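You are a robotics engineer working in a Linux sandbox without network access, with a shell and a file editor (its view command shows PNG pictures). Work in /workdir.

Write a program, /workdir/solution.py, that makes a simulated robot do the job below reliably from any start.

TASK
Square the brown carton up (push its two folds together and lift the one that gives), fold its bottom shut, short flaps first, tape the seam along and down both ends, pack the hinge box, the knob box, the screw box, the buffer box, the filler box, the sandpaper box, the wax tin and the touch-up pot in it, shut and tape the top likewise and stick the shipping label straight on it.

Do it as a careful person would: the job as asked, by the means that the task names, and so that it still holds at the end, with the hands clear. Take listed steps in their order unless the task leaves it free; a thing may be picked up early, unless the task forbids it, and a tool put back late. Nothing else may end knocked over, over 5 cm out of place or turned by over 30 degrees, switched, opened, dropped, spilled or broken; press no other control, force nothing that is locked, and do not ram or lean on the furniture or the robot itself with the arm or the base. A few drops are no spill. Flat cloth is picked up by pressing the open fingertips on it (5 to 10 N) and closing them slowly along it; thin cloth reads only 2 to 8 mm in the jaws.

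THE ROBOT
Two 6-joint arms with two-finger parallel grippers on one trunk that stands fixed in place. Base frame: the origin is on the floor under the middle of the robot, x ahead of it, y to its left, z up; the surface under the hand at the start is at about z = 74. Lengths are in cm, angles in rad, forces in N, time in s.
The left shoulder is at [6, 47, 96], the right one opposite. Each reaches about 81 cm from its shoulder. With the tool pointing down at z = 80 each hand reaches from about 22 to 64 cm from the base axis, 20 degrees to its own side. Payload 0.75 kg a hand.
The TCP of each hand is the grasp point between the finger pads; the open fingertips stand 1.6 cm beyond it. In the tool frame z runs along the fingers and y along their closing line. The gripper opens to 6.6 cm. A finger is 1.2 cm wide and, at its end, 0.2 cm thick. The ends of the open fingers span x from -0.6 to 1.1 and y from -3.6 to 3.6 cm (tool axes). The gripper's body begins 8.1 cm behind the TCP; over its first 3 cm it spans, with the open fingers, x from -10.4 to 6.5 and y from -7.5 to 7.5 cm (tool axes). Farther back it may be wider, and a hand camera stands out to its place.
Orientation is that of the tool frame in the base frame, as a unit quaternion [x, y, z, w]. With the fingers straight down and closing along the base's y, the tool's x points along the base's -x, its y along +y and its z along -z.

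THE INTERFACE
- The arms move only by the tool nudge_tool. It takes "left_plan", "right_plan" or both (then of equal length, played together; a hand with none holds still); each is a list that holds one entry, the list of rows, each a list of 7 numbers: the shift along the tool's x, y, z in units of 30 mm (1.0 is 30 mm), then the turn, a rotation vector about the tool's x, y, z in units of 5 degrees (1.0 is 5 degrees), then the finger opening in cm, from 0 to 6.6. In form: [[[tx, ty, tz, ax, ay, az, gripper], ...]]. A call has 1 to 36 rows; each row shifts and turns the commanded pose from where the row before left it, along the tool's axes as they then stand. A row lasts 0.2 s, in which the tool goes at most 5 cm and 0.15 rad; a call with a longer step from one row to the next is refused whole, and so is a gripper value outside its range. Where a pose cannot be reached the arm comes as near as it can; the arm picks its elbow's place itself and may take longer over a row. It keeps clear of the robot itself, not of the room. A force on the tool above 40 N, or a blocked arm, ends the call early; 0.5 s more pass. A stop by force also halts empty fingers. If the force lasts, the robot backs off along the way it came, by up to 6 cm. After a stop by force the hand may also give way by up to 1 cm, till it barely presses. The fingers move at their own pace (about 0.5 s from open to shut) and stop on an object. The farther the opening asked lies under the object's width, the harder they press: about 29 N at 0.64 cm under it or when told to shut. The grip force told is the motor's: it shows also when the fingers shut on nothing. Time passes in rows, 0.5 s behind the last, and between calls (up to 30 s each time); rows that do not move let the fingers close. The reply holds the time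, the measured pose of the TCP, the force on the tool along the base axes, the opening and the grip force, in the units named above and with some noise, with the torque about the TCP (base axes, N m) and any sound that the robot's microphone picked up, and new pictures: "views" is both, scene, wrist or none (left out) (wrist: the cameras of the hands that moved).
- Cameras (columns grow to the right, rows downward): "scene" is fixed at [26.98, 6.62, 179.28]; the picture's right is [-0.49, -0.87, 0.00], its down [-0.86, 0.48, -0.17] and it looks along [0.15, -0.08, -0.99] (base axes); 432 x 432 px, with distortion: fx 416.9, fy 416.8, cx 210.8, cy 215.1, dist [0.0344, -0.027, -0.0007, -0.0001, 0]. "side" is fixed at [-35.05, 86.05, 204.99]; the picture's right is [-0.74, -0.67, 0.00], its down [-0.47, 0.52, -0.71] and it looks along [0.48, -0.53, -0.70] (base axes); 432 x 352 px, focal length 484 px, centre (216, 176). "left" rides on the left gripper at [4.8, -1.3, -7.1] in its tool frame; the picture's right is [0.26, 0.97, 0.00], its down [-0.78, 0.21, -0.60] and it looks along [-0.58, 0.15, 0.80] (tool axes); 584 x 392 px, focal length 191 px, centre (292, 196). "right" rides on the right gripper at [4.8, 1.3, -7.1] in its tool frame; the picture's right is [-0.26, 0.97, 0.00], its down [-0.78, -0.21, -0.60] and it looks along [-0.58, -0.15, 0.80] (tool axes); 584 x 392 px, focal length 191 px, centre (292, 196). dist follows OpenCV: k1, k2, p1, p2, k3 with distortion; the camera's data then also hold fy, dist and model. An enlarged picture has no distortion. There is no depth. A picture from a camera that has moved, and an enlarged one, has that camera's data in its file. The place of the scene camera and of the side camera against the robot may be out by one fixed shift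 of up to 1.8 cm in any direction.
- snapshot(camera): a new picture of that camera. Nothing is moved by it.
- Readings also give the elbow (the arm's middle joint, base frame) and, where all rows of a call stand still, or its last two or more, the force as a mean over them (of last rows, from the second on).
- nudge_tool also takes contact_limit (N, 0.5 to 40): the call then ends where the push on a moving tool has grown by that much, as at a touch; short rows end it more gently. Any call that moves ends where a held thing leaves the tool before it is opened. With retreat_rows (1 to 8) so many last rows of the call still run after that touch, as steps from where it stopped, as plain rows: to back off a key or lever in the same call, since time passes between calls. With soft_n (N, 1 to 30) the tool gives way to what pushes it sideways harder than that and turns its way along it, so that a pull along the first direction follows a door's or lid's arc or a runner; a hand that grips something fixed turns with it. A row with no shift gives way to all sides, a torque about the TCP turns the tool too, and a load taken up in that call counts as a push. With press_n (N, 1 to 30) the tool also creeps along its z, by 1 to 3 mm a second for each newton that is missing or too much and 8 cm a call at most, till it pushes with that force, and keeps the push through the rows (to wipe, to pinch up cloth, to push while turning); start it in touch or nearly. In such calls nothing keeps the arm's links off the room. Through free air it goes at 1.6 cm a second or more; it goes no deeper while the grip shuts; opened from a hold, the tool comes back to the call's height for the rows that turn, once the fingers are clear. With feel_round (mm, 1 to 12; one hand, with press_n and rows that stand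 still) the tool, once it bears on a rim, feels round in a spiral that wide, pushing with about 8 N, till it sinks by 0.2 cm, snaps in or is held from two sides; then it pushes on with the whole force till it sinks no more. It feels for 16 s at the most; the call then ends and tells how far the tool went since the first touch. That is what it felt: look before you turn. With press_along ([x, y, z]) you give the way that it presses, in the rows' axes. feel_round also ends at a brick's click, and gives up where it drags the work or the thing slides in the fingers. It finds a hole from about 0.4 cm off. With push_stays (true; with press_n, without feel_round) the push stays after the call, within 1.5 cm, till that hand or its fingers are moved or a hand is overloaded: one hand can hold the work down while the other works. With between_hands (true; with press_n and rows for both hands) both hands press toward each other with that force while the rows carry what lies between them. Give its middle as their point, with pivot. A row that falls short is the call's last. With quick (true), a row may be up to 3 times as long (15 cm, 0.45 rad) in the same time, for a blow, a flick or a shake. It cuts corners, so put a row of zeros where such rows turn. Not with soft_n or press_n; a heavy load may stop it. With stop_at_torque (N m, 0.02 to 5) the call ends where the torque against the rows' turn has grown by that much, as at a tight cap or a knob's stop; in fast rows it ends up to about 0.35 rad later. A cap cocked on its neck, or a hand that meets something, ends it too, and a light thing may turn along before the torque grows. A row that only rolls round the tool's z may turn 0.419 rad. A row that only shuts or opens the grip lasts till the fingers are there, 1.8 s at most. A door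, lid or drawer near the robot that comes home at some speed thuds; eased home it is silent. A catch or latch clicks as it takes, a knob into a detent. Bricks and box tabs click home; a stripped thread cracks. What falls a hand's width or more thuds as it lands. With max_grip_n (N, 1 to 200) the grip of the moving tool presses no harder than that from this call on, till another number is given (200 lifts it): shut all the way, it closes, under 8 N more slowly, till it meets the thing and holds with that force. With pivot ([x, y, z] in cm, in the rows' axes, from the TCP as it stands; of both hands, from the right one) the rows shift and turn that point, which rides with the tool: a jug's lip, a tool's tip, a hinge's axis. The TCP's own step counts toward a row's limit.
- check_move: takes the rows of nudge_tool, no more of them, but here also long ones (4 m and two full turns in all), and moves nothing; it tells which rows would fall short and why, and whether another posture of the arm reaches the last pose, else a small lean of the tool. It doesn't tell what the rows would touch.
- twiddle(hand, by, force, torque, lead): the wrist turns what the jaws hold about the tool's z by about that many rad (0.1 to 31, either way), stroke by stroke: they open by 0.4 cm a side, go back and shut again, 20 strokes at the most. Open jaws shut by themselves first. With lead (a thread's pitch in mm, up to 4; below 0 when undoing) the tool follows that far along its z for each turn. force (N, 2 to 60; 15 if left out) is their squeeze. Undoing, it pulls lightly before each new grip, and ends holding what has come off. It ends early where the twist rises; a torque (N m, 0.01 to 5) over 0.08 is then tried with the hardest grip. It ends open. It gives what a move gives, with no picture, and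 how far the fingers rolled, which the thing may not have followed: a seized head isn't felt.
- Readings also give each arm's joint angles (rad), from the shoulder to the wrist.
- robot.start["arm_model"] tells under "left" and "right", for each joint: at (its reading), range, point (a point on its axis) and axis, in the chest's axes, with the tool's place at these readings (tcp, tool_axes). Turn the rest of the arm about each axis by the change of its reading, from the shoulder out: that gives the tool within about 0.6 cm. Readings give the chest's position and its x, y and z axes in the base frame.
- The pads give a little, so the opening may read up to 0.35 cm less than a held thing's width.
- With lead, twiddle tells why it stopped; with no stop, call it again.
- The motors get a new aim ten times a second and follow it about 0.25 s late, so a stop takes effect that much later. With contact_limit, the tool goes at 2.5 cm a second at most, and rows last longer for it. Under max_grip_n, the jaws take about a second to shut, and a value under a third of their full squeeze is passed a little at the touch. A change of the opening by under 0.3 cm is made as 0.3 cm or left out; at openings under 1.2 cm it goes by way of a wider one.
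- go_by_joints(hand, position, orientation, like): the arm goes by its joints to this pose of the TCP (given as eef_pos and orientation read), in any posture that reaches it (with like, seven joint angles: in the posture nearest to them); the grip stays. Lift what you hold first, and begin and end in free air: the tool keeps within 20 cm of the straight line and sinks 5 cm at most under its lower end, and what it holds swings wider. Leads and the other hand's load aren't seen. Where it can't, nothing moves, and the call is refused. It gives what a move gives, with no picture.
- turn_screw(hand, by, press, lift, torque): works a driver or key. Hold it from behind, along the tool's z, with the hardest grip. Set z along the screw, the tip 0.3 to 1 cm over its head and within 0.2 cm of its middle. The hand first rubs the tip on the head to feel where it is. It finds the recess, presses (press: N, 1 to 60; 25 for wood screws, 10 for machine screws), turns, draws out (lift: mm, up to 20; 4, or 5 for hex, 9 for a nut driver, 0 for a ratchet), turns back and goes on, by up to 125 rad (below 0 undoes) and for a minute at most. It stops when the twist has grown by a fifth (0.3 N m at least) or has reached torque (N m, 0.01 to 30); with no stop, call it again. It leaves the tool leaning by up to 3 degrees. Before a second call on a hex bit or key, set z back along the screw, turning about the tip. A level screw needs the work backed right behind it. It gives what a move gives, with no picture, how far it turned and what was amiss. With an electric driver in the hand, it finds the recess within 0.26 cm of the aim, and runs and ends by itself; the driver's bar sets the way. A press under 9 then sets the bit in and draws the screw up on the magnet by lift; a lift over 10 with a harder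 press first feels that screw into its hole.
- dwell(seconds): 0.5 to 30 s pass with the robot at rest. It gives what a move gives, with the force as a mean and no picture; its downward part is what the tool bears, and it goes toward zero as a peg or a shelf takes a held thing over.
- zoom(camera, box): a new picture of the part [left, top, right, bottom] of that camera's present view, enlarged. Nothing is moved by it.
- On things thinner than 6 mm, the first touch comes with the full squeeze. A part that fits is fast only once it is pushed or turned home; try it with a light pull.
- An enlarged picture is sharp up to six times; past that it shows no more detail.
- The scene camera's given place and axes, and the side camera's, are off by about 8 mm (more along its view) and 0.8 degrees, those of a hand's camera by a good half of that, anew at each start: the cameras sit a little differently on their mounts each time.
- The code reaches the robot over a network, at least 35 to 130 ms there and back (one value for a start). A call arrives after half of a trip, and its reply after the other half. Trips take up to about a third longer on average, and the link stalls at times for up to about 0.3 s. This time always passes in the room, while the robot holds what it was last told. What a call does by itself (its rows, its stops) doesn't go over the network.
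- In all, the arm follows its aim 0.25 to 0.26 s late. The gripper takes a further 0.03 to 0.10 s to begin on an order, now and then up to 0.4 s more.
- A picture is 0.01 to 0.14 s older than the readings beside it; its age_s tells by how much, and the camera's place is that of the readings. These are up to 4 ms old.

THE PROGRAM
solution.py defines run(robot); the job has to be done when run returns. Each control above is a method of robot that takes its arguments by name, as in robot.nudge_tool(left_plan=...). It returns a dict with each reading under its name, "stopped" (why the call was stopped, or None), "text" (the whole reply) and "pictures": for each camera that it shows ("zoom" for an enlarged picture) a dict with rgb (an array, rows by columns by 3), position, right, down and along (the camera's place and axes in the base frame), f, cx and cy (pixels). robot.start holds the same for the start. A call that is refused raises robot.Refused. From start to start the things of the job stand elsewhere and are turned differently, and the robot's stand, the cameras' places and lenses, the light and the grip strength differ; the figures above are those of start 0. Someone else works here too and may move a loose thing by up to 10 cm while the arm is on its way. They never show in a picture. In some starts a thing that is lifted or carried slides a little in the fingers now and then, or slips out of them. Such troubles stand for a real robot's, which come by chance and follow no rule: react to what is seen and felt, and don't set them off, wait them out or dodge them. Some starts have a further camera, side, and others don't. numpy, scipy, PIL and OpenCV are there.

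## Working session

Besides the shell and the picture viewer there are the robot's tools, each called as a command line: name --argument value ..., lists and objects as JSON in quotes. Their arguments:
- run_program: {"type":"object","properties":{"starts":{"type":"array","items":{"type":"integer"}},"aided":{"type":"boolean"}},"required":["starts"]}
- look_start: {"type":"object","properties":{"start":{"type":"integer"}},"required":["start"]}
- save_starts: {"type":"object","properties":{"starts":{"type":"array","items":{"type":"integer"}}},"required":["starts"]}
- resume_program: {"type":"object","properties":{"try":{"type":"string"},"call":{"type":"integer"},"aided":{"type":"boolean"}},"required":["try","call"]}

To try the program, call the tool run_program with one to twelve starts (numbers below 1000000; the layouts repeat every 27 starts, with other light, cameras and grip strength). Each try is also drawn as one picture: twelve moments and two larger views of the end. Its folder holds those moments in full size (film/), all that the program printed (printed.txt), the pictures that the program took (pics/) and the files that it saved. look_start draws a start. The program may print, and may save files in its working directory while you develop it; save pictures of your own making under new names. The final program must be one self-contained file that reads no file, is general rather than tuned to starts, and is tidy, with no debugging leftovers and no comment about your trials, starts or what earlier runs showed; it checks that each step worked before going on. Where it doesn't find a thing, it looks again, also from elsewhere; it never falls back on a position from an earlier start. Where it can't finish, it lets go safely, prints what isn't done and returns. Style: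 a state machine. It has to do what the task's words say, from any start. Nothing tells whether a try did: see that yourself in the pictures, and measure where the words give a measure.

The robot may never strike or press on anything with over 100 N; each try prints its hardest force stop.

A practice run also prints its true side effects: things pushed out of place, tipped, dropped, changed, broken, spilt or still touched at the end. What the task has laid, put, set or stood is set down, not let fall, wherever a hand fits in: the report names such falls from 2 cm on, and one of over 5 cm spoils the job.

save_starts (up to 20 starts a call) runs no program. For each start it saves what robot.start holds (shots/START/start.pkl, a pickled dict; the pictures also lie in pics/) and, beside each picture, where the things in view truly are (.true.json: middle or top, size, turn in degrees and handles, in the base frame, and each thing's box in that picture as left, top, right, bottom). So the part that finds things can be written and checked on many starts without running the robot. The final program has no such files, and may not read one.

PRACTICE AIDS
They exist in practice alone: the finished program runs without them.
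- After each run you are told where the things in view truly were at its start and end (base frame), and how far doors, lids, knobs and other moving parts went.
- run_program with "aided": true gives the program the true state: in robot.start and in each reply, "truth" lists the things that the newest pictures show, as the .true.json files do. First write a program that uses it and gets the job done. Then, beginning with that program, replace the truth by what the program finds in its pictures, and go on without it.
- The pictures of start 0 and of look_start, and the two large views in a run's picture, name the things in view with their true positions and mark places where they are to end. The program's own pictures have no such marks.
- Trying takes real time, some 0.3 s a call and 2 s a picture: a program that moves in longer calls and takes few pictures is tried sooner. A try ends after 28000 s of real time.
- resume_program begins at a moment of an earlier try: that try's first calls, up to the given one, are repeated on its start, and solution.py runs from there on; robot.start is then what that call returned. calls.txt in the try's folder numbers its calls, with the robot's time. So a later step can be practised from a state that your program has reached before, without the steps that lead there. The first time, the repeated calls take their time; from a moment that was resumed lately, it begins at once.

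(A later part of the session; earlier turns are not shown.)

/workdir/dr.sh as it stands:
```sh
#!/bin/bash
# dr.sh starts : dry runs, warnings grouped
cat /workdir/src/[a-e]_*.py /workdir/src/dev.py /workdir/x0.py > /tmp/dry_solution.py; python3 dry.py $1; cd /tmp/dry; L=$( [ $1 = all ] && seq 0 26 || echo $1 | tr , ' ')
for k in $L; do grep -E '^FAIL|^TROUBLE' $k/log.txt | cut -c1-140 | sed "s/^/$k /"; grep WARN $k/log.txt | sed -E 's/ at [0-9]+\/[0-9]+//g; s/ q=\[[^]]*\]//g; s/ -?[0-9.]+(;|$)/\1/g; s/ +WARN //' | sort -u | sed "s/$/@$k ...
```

```bash
cd /workdir && (./dr.sh all | grep -v stow: > /tmp/dry_all.txt 2>&1 &) ; cat src/e_job.py | sed -n 1,480p
```

```text
# ---------------------------------------------------------------- hands and eyes

FOUND = 0.35


class Worker:
    """Knows what stands where, looks again when needed, and moves the arms clear of it all."""

    def __init__(self, robot):
        self.robot, self.motion = robot, Motion(robot)
        self.arms = self.motion.arms
        self.blank, self.gun, self.label, self.items = Blank(), Gun(), Label(), make_items()
        self.on_bench = [self.blank, self.gun, self.label, *self.items.values()]
        self.fixed, self.packed = [STAND, MAST], {}
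        self.carton = self.clutter = None

    def obstacles(self, *without):
        things = [thing for thing in (*self.on_bench, self.carton) if thing is not None and thing not in without]
        blocks = self.fixed + [block for thing in things for block in thing.blocks()]
        if self.carton not in without:
            blocks += [Block.around(name, self.carton.foot @ pose, self.items[name].shapes[0] * vec(0.6, 0.4, 0.7))
                       for name, pose in self.packed.items()]
        return blocks

    def go(self, **options):
        stopped = self.motion.move(**options)
        if stopped:
            raise Trouble(stopped)

    def push(self, speed=1.0, **options):
        self.go(speed=speed, free=False, **options)

    def approach(self, **goals):
        """Goes straight to these poses, or as near as the robot's own body allows."""
        for _ in range(3):
            stopped = self.motion.move(**goals)
            if not stopped:
                return
            if "robot's body" not in stopped:
                raise Trouble(stopped)

    def jaws(self, **openings):
        if self.motion.jaws(rows=4, **openings):
            self.motion.jaws(rows=3, **openings)

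    def travel(self, hand, pose, grip=None, posture=0):
        """Goes to the pose by a free way; tries again if the wrist does not come over into that posture."""
        arm, other = self.arms[hand], self.arms[LEFT if hand == RIGHT else RIGHT]
        arm.grip = arm.grip if grip is None else grip
        for _ in range(3):
            path = route(arm, postures(hand, pose)[0][posture], self.obstacles() + arm_blocks(other) + [BENCH_TOP])
            stopped = self.motion.trace({hand: path}, free=arm.load is None)
            if stopped and "out of reach" not in stopped:
                raise Trouble(stopped)
            if not stopped and np.abs(arm.joints - arm.aim).max() < 45:
                break
            arm.aim = arm.joints.copy()
        else:
            raise NoWay(f"the {hand} hand does not get there")
        if arm.load is None:
            self.motion.settle(hand, within=1.5, tries=1)

    def park(self, *hands):
        for hand in hands:
            if self.arms[hand].goal.gap(PARKED[hand])[0] > 1:
                self.travel(hand, PARKED[hand], OPEN)

    def draw_back(self, hand):
        """Takes the hand out of a tight place by the freest short way."""
        arm, obstacles = self.arms[hand], self.obstacles() + [BENCH_TOP]

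        def room(pose):
            q = inverse(hand, pose, arm.q)
            return clearance(arm_points(hand, q, arm.grip, arm.load), obstacles) + min(slack(q), (q[2] - 45) / 4, 0)

        for _ in range(3):
            here = arm.pose
            if room(here) < 2.5:
                ways = [here.ahead(-back) + up * EZ + inward * unit(shoulder(hand) - here.p)
                        for back, up, inward in ((0, 6, 0), (3, 4, 0), (5, 1, 0), (0, 5, 2.5))]
                self.motion.move(**{hand: max(ways, key=lambda pose: room(pose) + room(here.toward(pose, 0.5)))}, speed=1.5, free=False)

    def snap(self, hand):
        return View(self.arms[hand], self.robot.snapshot(camera=hand)["pictures"][hand])

    def see(self, *hands):
        """New views of these hands' cameras; follows up loose things that have left their places."""
        views = [self.snap(hand) for hand in hands]
        for thing in self.on_bench:
            middle = thing.pose @ (thing.mark + patch(-1, 1, -1, 1))
            if any((view.colour_at(middle) == BENCH).mean() > 0.7 for view in views):
                self.search(thing, views, thing.pose.p)
        return views

    def look_at(self, hand, target, eyes):
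        other = self.arms[LEFT if hand == RIGHT else RIGHT]
        merit, pose = vantage(self.arms[hand], target, eyes, self.obstacles() + arm_blocks(other) + [BENCH_TOP])
        if merit < 0:
            return []
        try:
            self.travel(hand, pose, OPEN)
        except NoWay:
            return []
        return self.see(hand)

    def search(self, thing, views, near=None):
        others = [other for other in self.on_bench if other.pose and other not in (thing, self.blank) and thing is not self.blank]
        pose, match = find_thing(views, thing, others, near)
        if match > FOUND:
            thing.pose = pose
        return match > FOUND

    def follow(self, thing, views):
        """Measures the thing anew in these views; tells whether they show it near its place."""
        pose, match = refit(views, thing)
        if match > FOUND + 0.1 and pose.gap(thing.pose)[0] < 2.5:
            thing.pose = pose
            return True
        return self.search(thing, views, thing.pose.p)

    def locate(self, thing, views=()):
        """Finds the thing: in these views, else from above its last place, else all over the bench."""
        views = list(views)
        if views and self.follow(thing, views):
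            return
        free = [hand for hand in SIDE if self.arms[hand].load is None]
        target = thing.pose @ thing.mark
        for hand in sorted(free, key=lambda hand: np.linalg.norm(shoulder(hand) - target)):
            views += self.look_at(hand, target, eyes_above(hand, target, 32))
            self.park(hand)
            if self.follow(thing, views):
                return
        for hand, x, y in product(free, (35, 55), (35, 10, -15)):
            target = vec(x, -y * SIDE[hand], TABLE)
            views += self.look_at(hand, target, eyes_above(hand, target, 34))
            if y == -15:
                self.park(hand)
        if not self.search(thing, views):
            raise Trouble(f"the {thing.name} is nowhere to be seen")

    def view_carton(self, hands, leans):
        target = self.carton.points().mean(axis=0)
        views = []
        for hand, lean in product(hands, leans):
            home = heading(shoulder(hand) - target)
            views += self.look_at(hand, target, [target + rz(home + aside) @ ry(lean) @ EZ * distance
                                                 for aside in (-25, 0, 25) for distance in (34, 38)])
        return views

    def measure_carton(self, *guesses, hands=tuple(SIDE), loose=(12, 12, 12, 12)):
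        """Looks at the carton, which should be about like one of the guesses."""
        self.carton = guesses[0]
        views = self.view_carton(hands, (28, 52))
        found, match = fit_carton(views, guesses, loose)
        if match < 0.68:
            views += self.view_carton(hands, (40, 65))
            found, match = fit_carton(views, [near for guess in guesses for near in guess.around()], loose)
        if match < 0.58:
            raise Trouble("the carton does not look as it should")
        self.carton = found
        return views

    def holds(self, hand, least, most):
        return least < self.arms[hand].opening < most

    def bears_down(self, hand, cm=0.55):
        """Whether something holds the hand so far over its goal."""
        return (self.arms[hand].pose.p - self.arms[hand].goal.p)[2] > cm


class Taping:
    """Leads the gun's roller over the carton and presses the tape on centimetre by centimetre. It leaves the roll
    audibly, a length of 2 cm at a time, and only where the roller presses on the seam."""

    def __init__(self, worker):
        self.worker, self.top, self.heard, self.arm = worker, worker.carton.top, worker.motion.heard, worker.arms[RIGHT]
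        self.seat, self.hanging, self.skew = np.zeros(4), GUN_HANGING, 0
        self.aside, self.deeper, self.trim = 0.0, 0.0, 0.4 * EZ
        self.lengths, self.silent, self.misses, self.broken, self.down = 0, 2, 0, False, 0.0
        self.heard.clear()

    def tool(self, point, lean):
        return gun_at(self.top, point + self.aside * EX + self.trim, lean, self.skew) @ self.hanging

    def lead(self, *way, speed=1.4):
        """Moves the roller through steps of point and lean."""
        self.worker.push(right=[self.tool(vec(*point), lean) for point, lean in way], speed=speed, spin=5)

    def watch(self):
        """Follows the gun as it swings in the fingers; tells whether the camera shows it there."""
        seat, match = fit_held_gun(self.worker.snap(RIGHT), self.seat)
        if match > 0.4:
            self.seat, self.hanging = seat, self.hanging.toward(held_gun(*seat[:3]).inv(), 0.8)
            self.arm.load = self.hanging.inv() @ GUN
        return match > 0.4

    def roller(self, gun):
        """Where the roller is in the carton's top frame, given the gun in the tool's frame."""
        return self.top.inv() @ self.arm.pose @ gun @ ROLLER

    def correct(self, point, share):
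        """Trims the commands by this share of what the roller is off the point."""
        self.trim = np.clip(self.trim + share * (point + self.aside * EX - self.roller(self.hanging.inv())), -2.2, 2.2)

    def press(self, stretch, cm):
        """Presses the roller on so far along the stretch; tells whether a length came off the roll."""
        part = cm / np.linalg.norm(stretch.last - stretch.first)
        point = stretch.first + (stretch.last - stretch.first) * part
        lean = np.interp(part, np.linspace(0, 1, len(stretch.leans)), stretch.leans)
        eased, pressed = point + 0.3 * stretch.normal, point - stretch.normal * stretch.depth * (1 + self.deeper)
        for _ in range(3):
            self.lead((eased, lean), (eased, lean), (pressed, lean), speed=1.5)
            if not cm or self.firm_up(stretch) < 0.45 or self.heard["rip"]:
                break
        self.correct(point, 0.5 * (stretch.normal == 0))
        self.watch()
        if self.heard["snap"]:
            self.broken |= self.lengths > 1 and self.down < 1.3
            self.lengths *= self.lengths > 1
        if self.heard["rip"] and stretch is FAR_END:
            self.down = max(self.down, self.depth())
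        self.lengths += bool(self.heard["rip"])
        self.silent = 0 if self.heard["rip"] else self.silent + 1
        self.heard.clear()
        return self.silent == 0

    def firm_up(self, stretch):
        """Trims the commands so that the roller presses as hard as it should; returns what give the hand lacked."""
        if stretch.give is None:
            return 0
        lack = stretch.give + 0.8 * self.deeper - (self.arm.pose.p - self.arm.goal.p) @ self.top.R @ stretch.normal
        self.trim = np.clip(self.trim - 0.7 * np.clip(lack, -0.5, 1) * stretch.normal, -1.6, 2.2)
        return lack

    def seek(self, stretch, cm):
        """Presses harder and to both sides till the tape sticks."""
        aside, deeper = self.aside, self.deeper
        for shift, more in stretch.retries:
            self.aside, self.deeper = aside + shift, max(deeper, more)
            if self.press(stretch, cm):
                self.misses = 0
                return True
        self.aside, self.deeper, self.silent, self.misses = aside, deeper, 0, self.misses + 1
        if self.misses > 2 and stretch is not FAR_END:
            raise Trouble("the tape does not stick")
        return False

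    def depth(self):
        """How far under the carton's top the roller is."""
        return -self.roller(held_gun(*self.seat))[2]

    def lay(self, stretch, halfway=None):
        """Tapes the stretch, going back where a length is overdue; returns how many lengths it has laid there."""
        length, cm, before = round(np.linalg.norm(stretch.last - stretch.first)), 0, self.lengths
        self.aside, self.deeper = self.aside / 2, 0
        self.lead((stretch.first + 1.2 * stretch.normal, stretch.leans[0]))
        self.correct(stretch.first + 1.2 * stretch.normal, 0.7)
        while cm <= length:
            if halfway and cm > 9:
                halfway = halfway()
            if not self.press(stretch, cm) and self.silent > 2:
                back = max(cm - 1, 0)
                cm = back if self.seek(stretch, back) else cm
            if stretch is FAR_END and cm and (self.down > 3.2 or self.depth() > 4.7):
                break
            cm += 1
        else:
            if self.lengths < stretch.lengths and self.silent:
                self.seek(stretch, length + 0.4)
        return self.lengths - before

    def climb(self):
        """Lifts the roller over the near edge, and higher if the edge holds it back."""
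        for rise in (0, 3):
            self.lead(((0, -14.8 - rise / 2, rise - 0.5), -18), ((0, -14.5 - rise / 3, rise + 3.3), -10),
                      (SEAM.first + (1.2 + rise) * EZ, SEAM.leans[0]))
            if self.arm.torque @ self.top.R[:, 0] > -0.3:
                return

    def tear_off(self):
        """Tips the blade onto the tape till it parts."""
        for lean in (50, 43, 36, 29, 22):
            self.lead(((0.5, 12.4, -2.8), lean), speed=0.8)
            if self.heard["snap"]:
                return


# ---------------------------------------------------------------- the job

STEPS = ("squaring the carton", "shutting the bottom", "taping the bottom", "turning the carton over",
         "packing", "shutting the top", "taping the top", "labelling")


class Job(Worker):
    """The state machine: each state is a method that does one step, checks it and names the next state."""

    def __init__(self, robot):
        super().__init__(robot)
        self.work = self.packing = self.gun_home = self.taken = self.label_style = None
        self.filled, self.moved, self.lost, self.passes, self.balked = set(), set(), [], Counter(), Counter()
        self.undone = list(STEPS)

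    def step(self, name):
        return name.format("top" if self.carton.stance == UPRIGHT else "bottom")

    def tick(self, name):
        self.undone = [step for step in self.undone if step != self.step(name)]

    def untick(self, name):
        self.undone = [step for step in STEPS if step in self.undone or step == self.step(name)]

    def survey(self):
        """Calibrates the arms by their cameras and finds everything on the bench."""
        views = []
        for rise, aside in ((0, 0), (4, 10), (8, -10)):
            for poses in SURVEY:
                goals = {hand: postures(hand, Pose(pose.p + rise * EZ, rz(aside * SIDE[hand]) @ pose.R))[0][0]
                         for hand, pose in zip(SIDE, poses)}
                self.motion.swing(**goals, views="wrist")
                views += [View(arm, self.motion.reply["pictures"][hand]) for hand, arm in self.arms.items()]
            calibration = Calibration(views)
            missing = [thing.name for thing in self.on_bench if not self.search(thing, views)]
            if calibration.agreeing > 300 and not missing:
                calibration.lower(np.median([seeming_rise(views, item) for item in self.items.values()]))
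                missing = [thing.name for thing in self.on_bench if not self.follow(thing, views)]
                if not missing:
                    break
        else:
            raise Trouble("the cameras do not show " + (", ".join(missing) or "enough"))
        self.clutter = Clutter(views, self.on_bench)
        self.fixed.append(self.clutter)
        self.choose_workplace()
        return "clear"

    def choose_workplace(self):
        """The carton is taped and packed where both arms reach best, as far as the bench's edge allows."""
        edge = 35 - self.clutter.margin(np.array([(35, -6, TABLE)]))[0]
        ahead = np.clip(edge - 23.5, 0, 3)
        self.work, self.packing = on_table(max(35.8, 35.3 + ahead), -9, 56), on_table(33 + ahead / 6, -5 + ahead / 3, 8)
        self.gun_home = self.gun.pose

    def clear(self):
        """Sets aside the goods that are in the way and slides the flat carton to where there is room to square it."""
        busy = needed_room(self.work, self.packing)
        goods = [item for item in self.items.values() if clearance(busy, item.blocks()) > 0.9]
        plan = plan_squaring(self.blank.pose, 0, self.obstacles(self.blank, *self.items.values()), goods, True)[1]
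        self.make_room(plan.room())
        if plan.blank.gap(self.blank.pose)[0] < 1.5:
            return "open_up"
        hand, (first, last) = plan_sliding(self.blank.pose, plan.blank, self.obstacles(self.blank))
        self.park(LEFT if hand == RIGHT else RIGHT)
        self.travel(hand, first + 7 * EZ, 5)
        self.push(**{hand: [first + 2.5 * EZ, first, last, last + 3 * EZ]})
        self.blank.pose = plan.blank
        self.go(**{hand: last + 16 * EZ})
        self.locate(self.blank, self.see(hand))
        return "clear"

    def make_room(self, *more):
        busy = np.vstack([needed_room(self.work, self.packing), *more])
        for _ in range(10):
            blocking = [item for item in self.items.values() if item in self.on_bench and clearance(busy, item.blocks()) < 0.9]
            if not blocking:
                return
            self.set_aside(blocking, *more)

    def set_aside(self, items, *busy):
        """Moves the one of these items that is best to take to a free place."""
        busy = np.vstack([needed_room(self.work, self.packing), *busy, self.gun_home @ patch(-22, 12, -12, 9),
                          self.label.pose @ patch(-20, 0, -7, 7)])
        if self.blank in self.on_bench:
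            busy = np.vstack([busy, self.blank.pose @ patch(-16, 16, FOLD_C - 8, FOLD_A + 4)])
        plans = [(plan_setting_aside(item, busy, self.clutter, self.obstacles(item)), item) for item in items]
        (_, pick, place), item = max(plans, key=lambda plan: plan[0][0])
        if pick is None:
            self.drag(items)
        elif self.pick(item, *pick):
            self.put_down(item, pick.hand, place @ item_grip(item, pick.pitch), place)
            return item

    def drag(self, items):
        """Draws one of these items, which no hand can take where they stand, into the open."""
        plans = [(*plan_dragging(item, self.obstacles(item), self.balked), item) for item in items]
        merit, hand, style, way, item = max(plans, key=lambda plan: plan[0])
        if merit < 0:
            self.lost.append(item)
            raise Trouble(f"the {item.name} is out of reach")
        planned = item.pose
        if self.hover(item, hand, way[0], 1.4):
            before = item.pose
            above, first, last = (pose + (before.p - planned.p) for pose in way)
            self.push(**{hand: [first, last]}, speed=0.8)
            item.pose += last.p - first.p
            self.push(**{hand: above + (last.p - first.p)}, speed=2)
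            self.locate(item, self.see(hand))
            if item.pose.gap(before)[0] < 1:
                self.balked[(item.name, *style)] += 1
                raise Trouble(f"the {item.name} does not slide")

    def hover(self, item, hand, pose, grip):
        """Brings the hand over the item and measures it from there; tells whether it still stands as it did."""
        planned = item.pose
        self.park(LEFT if hand == RIGHT else RIGHT)
        self.travel(hand, pose, grip)
        self.motion.settle(hand)
        self.locate(item, self.see(hand))
        if item.round:
            item.pose = Pose(item.pose.p, planned.R)
        cm, degrees = item.pose.gap(planned)
        if cm > 1.5 or degrees > 10:
            return False
        if self.arms[hand].goal.gap(pose)[0] > 1:
            self.travel(hand, pose, grip)
            self.motion.settle(hand)
        return True

    def pick(self, item, hand, pitch, yaw, lean):
        """Takes the item up; tells False if it is not where the plan had it."""
        arm, grip, planned = self.arms[hand], item_grip(item, pitch, yaw, lean), item.pose
        if not self.hover(item, hand, planned @ grip + HOVER * EZ, wide_for(item, 2.2 + abs(wrap(yaw, 90)) / 20 * (not item.round))):
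            return False
        grasp = item.pose @ grip
        self.go(**{hand: [grasp + 4.5 * EZ, grasp]}, speed=1.3)
        self.motion.settle(hand, tries=1)
        self.jaws(**{hand: 0})
        if not self.holds(hand, item.width - 0.9, max(item.width, item.length if item.length < 6 else 0) + 0.6):
            raise Trouble(f"the fingers missed the {item.name}")
        self.on_bench.remove(item)
        self.taken = item, hand, grasp
        arm.load = item_grip(item, pitch).inv() @ item.shapes[0]
        self.push(**{hand: grasp + HOVER * EZ}, speed=1.5)
        return True

    def lower(self, hand, release):
        """Goes down to the release, or till the load stands, as it may have slid in the fingers."""
        self.push(**{hand: release + 3 * EZ}, speed=1.5)
        self.motion.move(**{hand: release}, speed=0.5, free=False, contact_limit=22)

    def let_go(self, item, hand, spare):
        if not self.holds(hand, item.width - 1.2, OPEN):
            raise Trouble(f"the {item.name} slipped out")
        self.arms[hand].load = self.taken = None
        self.jaws(**{hand: wide_for(item, spare)})

    def put_down(self, item, hand, release, place):
        self.travel(hand, release + HOVER * EZ)
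        self.motion.settle(hand)
        self.lower(hand, release + 0.1 * EZ)
        self.let_go(item, hand, 2.2)
        item.pose = place
        self.on_bench.append(item)
        self.push(**{hand: release + HOVER * EZ}, speed=2)
        self.locate(item, self.see(hand))

    def meet_folds(self, plan):
        self.travel(RIGHT, plan.lead_way()[0], 0)
        self.travel(LEFT, plan.stop_way()[0], 0)
        self.motion.settle(LEFT, RIGHT)

    def feel_bench(self, poses):
        """Lowers the fingertips at these poses till the bench holds them back; returns their heights."""
        self.push(**{hand: pose + 2 * EZ for hand, pose in poses.items()}, speed=1.5)
        sinking = dict(poses)
        for depth in (0.1, 0.4, 0.7):
            self.push(**{hand: pose + -depth * EZ for hand, pose in sinking.items()}, speed=0.5)
            sinking = {hand: pose for hand, pose in sinking.items()
                       if self.arms[hand].force[2] + 30 * (self.arms[hand].pose.p - self.arms[hand].goal.p)[2] < 24}
            if not sinking:
                break
        return {hand: self.arms[hand].tip[2] for hand in poses}

    def open_up(self):
        """Pushes the flat carton's two folds together and lifts the right one, which gives."""
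        planned = self.blank.pose
        plan = plan_squaring(planned, 0, self.obstacles(self.blank))[1]
        self.meet_folds(plan)
        self.locate(self.blank, self.see(LEFT, RIGHT))
        if max(self.blank.pose.gap(planned)[0] - 1.5, self.blank.pose.gap(planned)[1] - 4) > 0:
```

```bash
cd /workdir && cat src/e_job.py | sed -n 481,980p
```

```text
            return "clear"
        plan.blank = self.blank.pose
        beside = {LEFT: plan.stop_way()[1], RIGHT: plan.lead_way()[1]}
        bench = self.feel_bench(beside)
        for lower, higher in ((0, 0), (0, 0.12), (0.1, -0.1), (-0.1, 0.05), (0.15, 0.2)):
            if self.gives(plan, {LEFT: bench[LEFT] + plan.CREASES[LEFT] - lower, RIGHT: bench[RIGHT] + plan.CREASES[RIGHT] + higher}):
                self.on_bench.remove(self.blank)
                return self.bend(plan, 30)
        self.push(**{hand: pose + 7 * EZ for hand, pose in beside.items()}, speed=2)
        raise Trouble("the flat carton does not give")

    def gives(self, plan, heights):
        """Squeezes the folds with the fingertips at these heights and lifts; lets go again unless the folds come closer."""
        left, right = self.arms.values()
        plan.heights = {hand: height - TABLE for hand, height in heights.items()}
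        for out in (1.3, 0.9, 0.6, 0.3, 0):
            self.push(left=plan.stop(0, out), right=plan.lead(0, out))
            for hand, arm in self.arms.items():
                plan.heights[hand] += 0.7 * (heights[hand] - arm.tip[2]) * (out < 1)
        plan.squeeze = force = 0
        while force < 19 and plan.squeeze < 1.8:
            plan.squeeze = min(plan.squeeze + np.clip((22 - force) / 22, 0.2, 0.7), 2)
            self.push(left=plan.stop(0), right=plan.lead(0), speed=0.5)
            force = self.squeeze()
        flat, angles = np.linalg.norm(left.tip - right.tip), np.r_[1:9, 9:31:3]
        if flat > FOLD_A - FOLD_C - 1.2 and force > 8:
            self.push(left=list(map(plan.stop, angles)), right=list(map(plan.lead, angles)), speed=1.5)
            if np.linalg.norm(left.tip - right.tip) < flat - 0.8:
                return True
            self.push(left=list(map(plan.stop, angles[::-2])), right=list(map(plan.lead, angles[::-2])), speed=2)
        self.push(left=plan.stop(0, 1.6), right=plan.lead(0, 1.6))
        return False

    def square(self):
        """Pushes the folds of a carton that gapes already further together."""
        angle = 87 - self.carton.shear
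        blank = self.carton.foot @ Pose((0, 2 * WIDE * sind(self.carton.shear), 0))
        plan = plan_squaring(blank, angle, self.obstacles(self.carton, *self.items.values()), self.items.values())[1]
        self.make_room(plan.room())
        self.meet_folds(plan)
        plan.heights[LEFT] += self.feel_bench({LEFT: plan.stop_way()[1]})[LEFT] - TABLE
        self.push(left=plan.stop(angle, 1.3), right=plan.lead_way()[1], speed=1.5)
        self.push(left=plan.stop(angle), right=plan.lead(angle), speed=0.6)
        return self.bend(plan, angle)

    def bend(self, plan, angle):
        """Leads the fold so far past square that the carton stays square. Once the left hand has made way, only
        the right one's push from above keeps the carton from sliding; without that push the fold is let down again."""
        left, right = self.arms.values()
        angles = np.linspace(angle, plan.STOPPED, 18)
        self.carton = plan.carton(85, plan.LAST)
        self.push(left=list(map(plan.stop, angles)), right=list(map(plan.lead, angles)), speed=1.5)
        while plan.start and plan.lower < 1.5 and not self.bears_down(RIGHT):
            plan.lower += 0.5
            self.push(right=plan.lead(plan.STOPPED))
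        if not self.bears_down(RIGHT):
            plan.reached, self.carton = plan.STOPPED, plan.carton(35, plan.LAST)
            self.push(right=[*map(plan.lead, np.linspace(plan.STOPPED, 35, 10)), plan.lead(28, 2)], speed=2)
            self.push(left=left.goal + plan.blank.R @ vec(0, 3, 9), right=right.goal.ahead(-9), speed=2)
            return "assess"
        self.push(left=[left.goal + plan.blank.R @ way for way in (vec(0, 1, 2), vec(0, 4, 9))], speed=2)
        self.park(LEFT)
        self.push(right=list(map(plan.lead, np.linspace(plan.STOPPED, plan.LAST, 14))), speed=1.5)
        self.robot.dwell(seconds=7)
        plan.reached = plan.LAST
        self.push(right=[*map(plan.lead, np.linspace(plan.LAST, 84, 12)), plan.lead(84).ahead(-7)], speed=1.5)
        return "assess"

    def likely_cartons(self):
        """How the carton may lie or stand, given what is done."""
        last = self.carton
        if "taping the bottom" in self.undone and last.stance == LYING:
            return [last.sheared(shear) for shear in (last.shear, 10, 45, 80)]
        if "turning the carton over" in self.undone and "taping the bottom" not in self.undone:
            return [last]
        standing = [last, *(last.folded(short, short, long, long) for short, long in ((0, 0), (88, 0), (88, 50), (88, 88)))]
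        if "shutting the bottom" in self.undone:
            return standing + [Carton(LYING, *last.values[:2], yaw) for yaw in (0, 45)]
        return standing

    def assess(self):
        """Looks how the carton lies or stands and picks the step that comes next."""
        self.measure_carton(*self.likely_cartons())
        carton, angle = self.carton, 90 - self.carton.shear
        if carton.stance == LYING:
            if angle > 76:
                self.tick("squaring the carton")
                return "stand"
            if angle > 13:
                return "square"
            self.blank.pose, self.carton = carton.foot @ Pose((0, 2 * WIDE * cosd(angle), 0)), None
            self.on_bench.append(self.blank)
            return "clear"
        if carton.stance == BOTTOM_UP and "taping the bottom" not in self.undone:
            return "turn_over"
        if carton.stance == UPRIGHT:
            self.tick("turning the carton over")
            if "packing" in self.undone:
                return "pack"
            if "taping the top" not in self.undone:
                return "take_label" if self.label_style is None else "press_label"
        return self.next_fold()

    def next_fold(self):
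        flaps, (cm, degrees) = self.carton.flaps, self.carton.foot.gap(self.work @ Pose(R=rz(-2.5)))
        if max(flaps[2:]) < 25 and (min(flaps[:2]) < 45 or cm > 2.5 or degrees > 5):
            return "fold_short"
        if min(flaps[2:]) < 33:
            return "fold_long"
        self.tick("shutting the {}")
        return "fetch_gun"

    def stand(self):
        """Stands the carton bottom up."""
        self.make_room()
        self.park(RIGHT)
        plan = plan_standing(self.carton, self.work, self.obstacles(self.carton))[1]
        near, grasp = plan.approach()
        self.travel(LEFT, near, 4)
        self.motion.settle(LEFT)
        self.go(left=grasp, speed=1.5)
        self.jaws(left=0)
        self.carton = plan.goal
        carry = plan.carry()
        self.push(left=carry[0], speed=1.5)
        self.push(left=carry[1:], speed=2, spin=5)
        self.push(left=[plan.goal.top @ plan.held, plan.goal.top @ plan.pinch + -0.2 * EZ])
        self.jaws(left=3)
        self.push(left=self.arms[LEFT].goal.ahead(-6), speed=2)
        self.measure_carton(Carton(BOTTOM_UP, *plan.goal.values[:3], plan.carton.shear))
        return self.next_fold()

    def fold_short(self):
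        """Folds both short flaps far in and, holding by them, moves the carton to where it is taped."""
        carton = self.carton
        for hand in SIDE:
            self.travel(hand, short_pusher(carton, hand, -3, 15), 6.4)
        self.go(**{hand: short_pusher(carton, hand, -2.5, 6) for hand in SIDE})
        self.push(**{hand: [short_pusher(carton, hand, *step, squared=ramp(k, 0, 6) * (hand == RIGHT))
                            for k, step in enumerate(SHORT_ARC)] for hand in SIDE})
        for arm in self.arms.values():
            arm.grip = 4.5
        self.push(**{hand: short_pusher(carton, hand, 2.6, -4.3, 4.5, hand == RIGHT) for hand in SIDE})
        self.jaws(left=0, right=0)
        stance, first = carton.stance, carton.top
        self.carton = goal = Carton(stance, *self.work.p[:2], heading(self.work.R[:, 0]), 0, 85, 85, 0, 0)
        lift = 0.8 * EZ * (stance == BOTTOM_UP)
        tops = [first.toward(goal.top, part) + lift * (part < 1) for part in np.linspace(0.1, 1, 10)]
        self.push(**{hand: [top @ first.inv() @ arm.goal for top in tops] for hand, arm in self.arms.items()}, spin=3)
        self.robot.dwell(seconds=15 if stance == UPRIGHT else 4)
        self.jaws(left=5, right=5)
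        self.push(**{hand: [arm.goal + 4 * EZ, arm.goal + goal.top.R @ vec(0, -3 * SIDE[hand], 15)]
                     for hand, arm in self.arms.items()}, speed=2)
        self.measure_carton(goal, goal.folded(20, 85, 0, 0), goal.folded(85, 20, 0, 0))
        return self.next_fold()

    def fold_long(self):
        """Creases both long flaps over the short ones."""
        top = self.carton.top
        first = dict(zip((RIGHT, LEFT), np.clip(self.carton.flaps[2:], -15, 40)))
        for hand in SIDE:
            self.travel(hand, long_pusher(top, hand, first[hand], 3, shift=(0, -9 * SIDE[hand], 5)), 6.4)
        self.go(**{hand: long_pusher(top, hand, first[hand], 1.5) for hand in SIDE})
        self.push(**{hand: [long_pusher(top, hand, angle) for angle in np.linspace(first[hand], 95, 8)] for hand in SIDE}, speed=1.2)
        self.robot.dwell(seconds=10)
        self.push(**{hand: [*(long_pusher(top, hand, angle) for angle in (75, 60, 45)),
                            long_pusher(top, hand, 40, 1, shift=(0, -7 * SIDE[hand], 5))] for hand in SIDE}, speed=2)
        self.measure_carton(self.carton.folded(88, 88, 50, 50), loose=(0, 0, 12, 12))
        return self.next_fold()

    def fetch_gun(self):
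        """Takes the tape gun by its handle, lightly at first, so that it swings till it hangs against the hand."""
        arm, planned = self.arms[RIGHT], self.gun.pose
        grip = plan_gun_grip(planned, self.gun_home, self.obstacles(self.gun))
        self.travel(RIGHT, planned @ grip + 13 * EZ, 5)
        self.locate(self.gun, self.see(RIGHT))
        if max(self.gun.pose.gap(planned)[0] - 2, self.gun.pose.gap(planned)[1] - 8) > 0:
            return "fetch_gun"
        grasp = self.gun.pose @ grip
        self.travel(RIGHT, grasp + 6 * EZ, 5)
        self.motion.settle(RIGHT)
        self.go(right=grasp, speed=1.2)
        self.motion.jaws(rows=7, right=0, max_grip_n=14)
        if not self.holds(RIGHT, 1.6, 3):
            raise Trouble("the fingers missed the tape gun")
        self.on_bench.remove(self.gun)
        self.taken = self.gun, RIGHT, self.gun_home @ grip
        arm.load = GUN_HANGING.inv() @ GUN
        self.push(right=[grasp + self.gun.pose.R @ vec(-4, 0, up) for up in (12, 18)], speed=1.2)
        self.motion.jaws(rows=4, right=0, max_grip_n=200)
        return "tape"

    def tape(self):
        """Rolls the tape up one end wall, along the seam and down the other, and tears it off on the blade."""
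        top, left, gun = self.carton.top, self.arms[LEFT], Taping(self)
        self.travel(RIGHT, gun.tool(vec(0, -9, 9), 5))
        if not gun.watch() or abs(gun.seat[2]) > 11:
            return "return_gun"
        self.travel(LEFT, seam_holder(top, 10), OPEN)
        self.push(left=seam_holder(top, -1.8))
        self.travel(RIGHT, gun.tool(vec(0, -16.5, 0), -20))
        near = gun.lay(NEAR_END)
        gun.climb()

        def make_way():
            self.go(left=[left.goal + 5 * EZ, left.goal + top.R @ vec(3.5, 2, 7), long_pusher(top, LEFT, 90, 3, 3)])
            self.push(left=long_pusher(top, LEFT, 90, -2.8, 3))

        gun.lay(SEAM, make_way)
        gun.skew = plan_skew(top, gun.hanging)
        gun.lead(((0.2, 11.5, 2.8), 22), ((0.4, 14.8, 2.5), 50))
        gun.lay(FAR_END)
        self.passes[self.carton.stance] += 1
        if near and gun.down > 1.3 and not gun.broken and gun.lengths >= FAR_END.lengths - self.passes[self.carton.stance]:
            self.tick("taping the {}")
        self.carton = self.carton.folded(90, 90, 90, 90)
        gun.tear_off()
        gun.lead(((0, 16, -3.5), 25), ((0, 16, 4), 20))
        self.push(left=[left.goal + 5 * EZ, left.goal + vec(-3, 16, 14)], right=[gun.tool(vec(0, 8, 6), 10)], speed=3)
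        return "return_gun"

    def return_gun(self):
        """Lays the gun back; it turns level again as it comes down."""
        self.park(LEFT)
        grasp = self.taken[2]
        self.travel(RIGHT, grasp + 17 * EZ)
        self.push(right=[grasp + 11.5 * EZ, grasp])
        self.arms[RIGHT].load = self.taken = None
        self.jaws(right=5)
        self.gun.pose = self.gun_home
        self.on_bench.append(self.gun)
        self.push(right=grasp + 13 * EZ, speed=2.5)
        self.locate(self.gun, self.see(RIGHT))
        return "check_seam"

    def check_seam(self):
        self.measure_carton(self.carton.folded(90, 90, 88, 88), self.carton.folded(90, 90, 50, 50), loose=(0, 0, 12, 12))
        if min(self.carton.flaps[2:]) < 62:
            self.untick("taping the {}")
        if self.step("taping the {}") in self.undone:
            return self.next_fold()
        self.carton = self.carton.folded(90, 90, 90, 90)
        return "turn_over" if self.carton.stance == BOTTOM_UP else "take_label"

    def turn_over(self):
        """Squeezes the carton between both hands, turns it upright and sets it down for packing."""
        self.make_room()
        left, right = self.arms.values()
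        bottom, goal, middle, out = self.carton.top @ Pose(R=ry(180)), self.packing, Pose((0, 0, 6.5)), -0.9

        def carry(*steps, **options):
            nonlocal out
            way = [squeezers(pose, out, *style) for pose, *style in steps]
            self.push(**{hand: [poses[hand] for poses in way] for hand in SIDE}, **options)
            strain = np.linalg.norm(left.tip - right.tip) - np.linalg.norm(left.goal.ahead(TIP).p - right.goal.ahead(TIP).p)
            out += np.clip((self.squeeze() - 18) / 60 + (strain - 2.1) / 4, -0.4, 0.4)

        for hand, pose in squeezers(bottom, 2.2, 1).items():
            self.travel(hand, pose + 8 * EZ, 5)
        self.approach(**squeezers(bottom, 1.4, 1))
        self.motion.settle(LEFT, RIGHT)
        for _ in range(2):
            carry((bottom, 1), speed=0.8)
        lifted = bottom @ middle + 1.8 * EZ
        swung = Pose((*goal.p[:2], lifted.p[2]), goal.R @ ry(180))
        high = Pose((*goal.p[:2], TABLE + 20), swung.R)
        carry((lifted @ middle.inv(), 1))
        for parts in np.linspace(0.1, 1, 10).reshape(2, -1):
            carry(*[(lifted.toward(swung, part) @ middle.inv(), 1 - part) for part in parts], speed=1.5, spin=5)
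        carry((high @ middle.inv(),), speed=1.5)
        self.carton = Carton(UPRIGHT, *goal.p[:2], heading(goal.R[:, 0]))
        for angles in np.arange(10, 181, 10).reshape(2, -1):
            carry(*[(high @ Pose(R=ry(angle)) @ middle.inv(),) for angle in angles], speed=3)
        carry((goal + 6.5 * EZ,), speed=1.5)
        for parts in np.linspace(1 / 6, 1, 6).reshape(2, -1):
            carry(*[(goal + (6.5 - 4.5 * part) * EZ, 0, part) for part in parts], speed=1.5, spin=4)
        sag = (left.pose.p - left.goal.p + right.pose.p - right.goal.p) / 2
        carry((goal + (0.3 * EZ - sag), 0, 1), speed=0.8)
        self.push(**squeezers(goal, 1.8, 0, 1), speed=0.8)
        self.go(**squeezers(goal + 12 * EZ, 7, 0, 1))
        self.measure_carton(self.carton)
        self.tick("turning the carton over")
        return "pack"

    def squeeze(self):
        left, right = self.arms.values()
        return (left.force - right.force) @ unit(left.tip - right.tip) / 2

    def vacancies(self):
        """The free slots, hardest to reach first, each with the items that it can take now and their places."""
        free = [slot for slot in SLOTS if slot not in self.filled]
        spare_ends = sum(slot.end != 0 for slot in free) - sum(name not in self.packed for name in LONG_FLATS)
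        for slot in [slot for slot in free if not slot.base] or free:
            for item in (self.items[name] for name in slot.names if name not in self.packed):
                if slot.base:
                    x, y, _ = self.packed[slot.base].p - slot.x * EX
                    place = 0.95 * slot.x + np.clip(x, -1.5, 1.5), np.clip(y, -1.2, 1.2), FLOOR + self.items[slot.base].height
                    yield slot, item, place
                elif item.name not in SHORT_FLATS or spare_ends:
                    yield slot, item, (slot.x, slot.end * (11.1 - item.length / 2), FLOOR)

    def pack(self):
        """Packs the next item that can be taken and stowed well, or makes one easier to take."""
        if len(self.packed) == len(self.items):
            self.tick("packing")
            self.measure_carton(self.carton)
            return "fold_short"
        plans, picks = [], {}
        for slot, item, place in self.vacancies():
            obstacles = self.obstacles(item)
            picks[item] = picks[item] if item in picks else pick_options(item, obstacles)
            merit, pick, style = plan_packing(item, picks[item], self.carton.foot, place, obstacles)
            plans.append((merit - 2 * self.balked[item.name, slot], pick, style, item, slot, place))
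            if plans[-1][0] > 2.5:
                break
        merit, pick, style, item, slot, place = max(plans, key=lambda plan: plan[0])
        fresh = set(picks) - self.moved
        if merit < 0.5 and fresh or pick is None:
            self.moved.add(self.set_aside(fresh or picks))
        elif self.pick(item, *pick):
            self.balked[item.name, slot] += 1
            self.stow(item, pick, place, style)
            self.filled.add(slot)
            self.check_stowed(item, pick.hand)
        return "pack"

    def stow(self, item, pick, place, style):
        hand, foot = pick.hand, self.carton.foot
        over, inside, release = way_into(foot, hand, place, in_slot(foot, item, place, *style) @ item_grip(item, pick.pitch))
        self.travel(hand, over)
        self.push(**{hand: inside}, speed=2)
        if self.arms[hand].pose.gap(self.arms[hand].goal)[0] > 1.6:
            self.push(**{hand: over}, speed=2)
            raise Trouble(f"the {item.name} does not go in")
        self.motion.settle(hand)
        self.lower(hand, release + 0.3 * EZ)
        self.let_go(item, hand, 1.2)
        item.pose = foot @ Pose(place, rz(90))
        self.packed[item.name] = foot.inv() @ item.pose
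        self.push(**{hand: [inside, over]}, speed=2)

    def check_stowed(self, item, hand):
        """Looks where the item has come to stand; if that is far from its place, the carton may have shifted."""
        pose, match = refit(self.see(hand), item)
        if match < FOUND or pose.gap(item.pose)[0] > 1.8:
            self.measure_carton(self.carton)
        if match > FOUND:
            self.packed[item.name] = self.carton.foot.inv() @ pose

    def take_label(self):
        """Pinches the label's free end and lifts it off the feeder."""
        self.park(LEFT)
        target = self.label.pose @ self.label.mark
        self.locate(self.label, self.look_at(RIGHT, target, eyes_above(RIGHT, target, 20)))
        feeder = self.label.blocks()[:1]
        swing, pitch, facing = plan_label(self.label.pose, self.carton.top, self.obstacles(self.label, self.carton) + feeder,
                                          self.carton.blocks())[1]
        near, pinch, *away = label_way(self.label.pose + FEEDER_HIGH * EZ, swing, pitch)
        self.travel(RIGHT, near + 6 * EZ, 2.5, 1)
        self.go(right=near, speed=2)
        self.motion.settle(RIGHT)
        self.go(right=pinch, speed=1)
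        self.jaws(right=0)
        self.push(right=pinch + 1.5 * EZ, speed=0.6)
        self.push(right=away, speed=1.2)
        self.on_bench.remove(self.label)
        self.fixed += feeder
        self.label_style = swing, facing
        return "lay_label"

    def lay_label(self):
        """Lowers the label's drooping far end onto the top and lays the rest after it. The left hand holds it
        down while the right fingers, to which it sticks, are drawn off."""
        swing, facing = self.label_style

        def tool(*step):
            return label_tool(label_place(self.carton.top, facing), swing, *step)

        self.arms[RIGHT].load = label_tool(Pose(), swing, 0).inv() @ patch(-LABEL_LONG, LABEL_LONG, -LABEL_WIDE, LABEL_WIDE)
        self.travel(RIGHT, tool(*LABEL_OVER), posture=1)
        self.arms[RIGHT].load = None
        self.motion.settle(RIGHT)
        self.see(RIGHT)
        self.push(right=[tool(*step) for step in LABEL_WAY[:2]], speed=1.2)
        self.push(right=[tool(*step) for step in LABEL_WAY[2:]], speed=0.6, spin=3)
        merit, pin = plan_pinning(label_place(self.carton.top, facing), self.obstacles(self.carton) + arm_blocks(self.arms[RIGHT]))
        if merit > 0:
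            self.travel(LEFT, pin + 5 * EZ, 0)
            self.push(left=pin + -1.2 * EZ)
        self.arms[RIGHT].grip = 1.4
        self.motion.move(right=[tool(25, 1.1)] * 3, free=False)
        self.push(right=tool(*LABEL_OFF[0]), speed=0.5)
        self.push(right=[tool(*step) for step in LABEL_OFF[1:]], speed=1.5)
        if merit > 0:
            self.push(left=pin + 7 * EZ, speed=2)
        return "press_label"

    def press_label(self):
        """Presses the label down from end to end and looks that it lies straight."""
        top = self.carton.top
        sheet = self.find_laid_label()
        self.park(LEFT)
        dabs = [sheet @ tip_at((x, 0, 0), axes(-EZ, sheet.R.T @ top.R @ -EX)) for x in (4, 0, -4)]
        self.travel(RIGHT, dabs[0] + 5 * EZ, 2.6)
        for dab in dabs:
            self.go(right=dab + 1.5 * EZ, speed=2)
            self.push(right=[dab + -1.1 * EZ] * 3, speed=0.8)
            self.push(right=dab + 1.5 * EZ)
        self.go(right=dabs[-1] + 8 * EZ)
        if abs(wrap(heading((top.inv() @ self.find_laid_label()).R[:, 1]), 90)) > 10:
            raise Trouble("the label lies askew")
        self.tick("labelling")
        return "finish"

    def find_laid_label(self):
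        laid, target = Label(), self.carton.top @ vec(3, 0, 0)
        laid.pose = label_place(self.carton.top, 1) + -FEEDER_HIGH * EZ
        pose, match = refit(self.look_at(LEFT, target, eyes_above(LEFT, target, 26)), laid)
        if match < FOUND:
            self.on_bench.append(self.label)
            self.label_style = None
            raise Trouble("the label is not on the carton")
        return pose + FEEDER_HIGH * EZ

    def finish(self):
        self.park(RIGHT, LEFT)
        return "done"

    def holder(self):
        """The hand that holds something, if any; notes a thing that has slipped out as lost."""
        if self.taken:
            thing, hand, _ = self.taken
            if self.holds(hand, 1.2, OPEN):
                return hand
            thing.pose = on_table(*self.arms[hand].tip[:2], thing.yaw)
            self.arms[hand].load = self.taken = None
            self.on_bench.append(thing)
            self.lost.append(thing)
        return None

    def unhand(self):
        """Lays back what a hand still holds and takes both hands clear."""
        holder = self.holder()
        free = [hand for hand in SIDE if hand != holder]
        self.jaws(**{hand: np.clip(round(self.arms[hand].opening + 1.2, 1), 3, OPEN) for hand in free}, max_grip_n=200)
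        for hand in SIDE:
            self.draw_back(hand)
        self.park(*free)
        if self.holder():
            thing, holder, grasp = self.taken
            if thing is self.gun:
                self.return_gun()
            else:
                self.put_down(thing, holder, grasp, thing.pose)
        self.park(*SIDE)

    def recover(self):
        """After trouble: frees the hands and finds out anew where things are."""
        if self.clutter is None:
            return "survey"
        self.unhand()
        while self.lost:
            self.locate(self.lost[0])
            self.lost.pop(0)
        if self.carton is not None:
            return "assess"
        self.locate(self.blank)
        return "clear"

    def give_up(self):
        """Lets go safely."""
        if self.clutter is not None:
            self.unhand()
        return "done"


MOST_VISITS = {"survey": 2, "clear": 12, "pack": 40, "assess": 16, "recover": 14, "fold_short": 8, "give_up": 3}


def run(robot):
    job, state, visits = Job(robot), "survey", Counter()
    while state != "done":
        visits[state] += 1
        if visits[state] > MOST_VISITS.get(state, 6):
            state = "done" if state == "give_up" else "give_up"
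            continue
        try:
            state = getattr(job, state)()
        except (Trouble, robot.Refused) as trouble:
            print(f"{state}: {trouble}")
            state = state if state == "give_up" else "recover"
    print("Not done: " + ", ".join(job.undone) if job.undone else "The carton is packed, sealed and labelled.")
```

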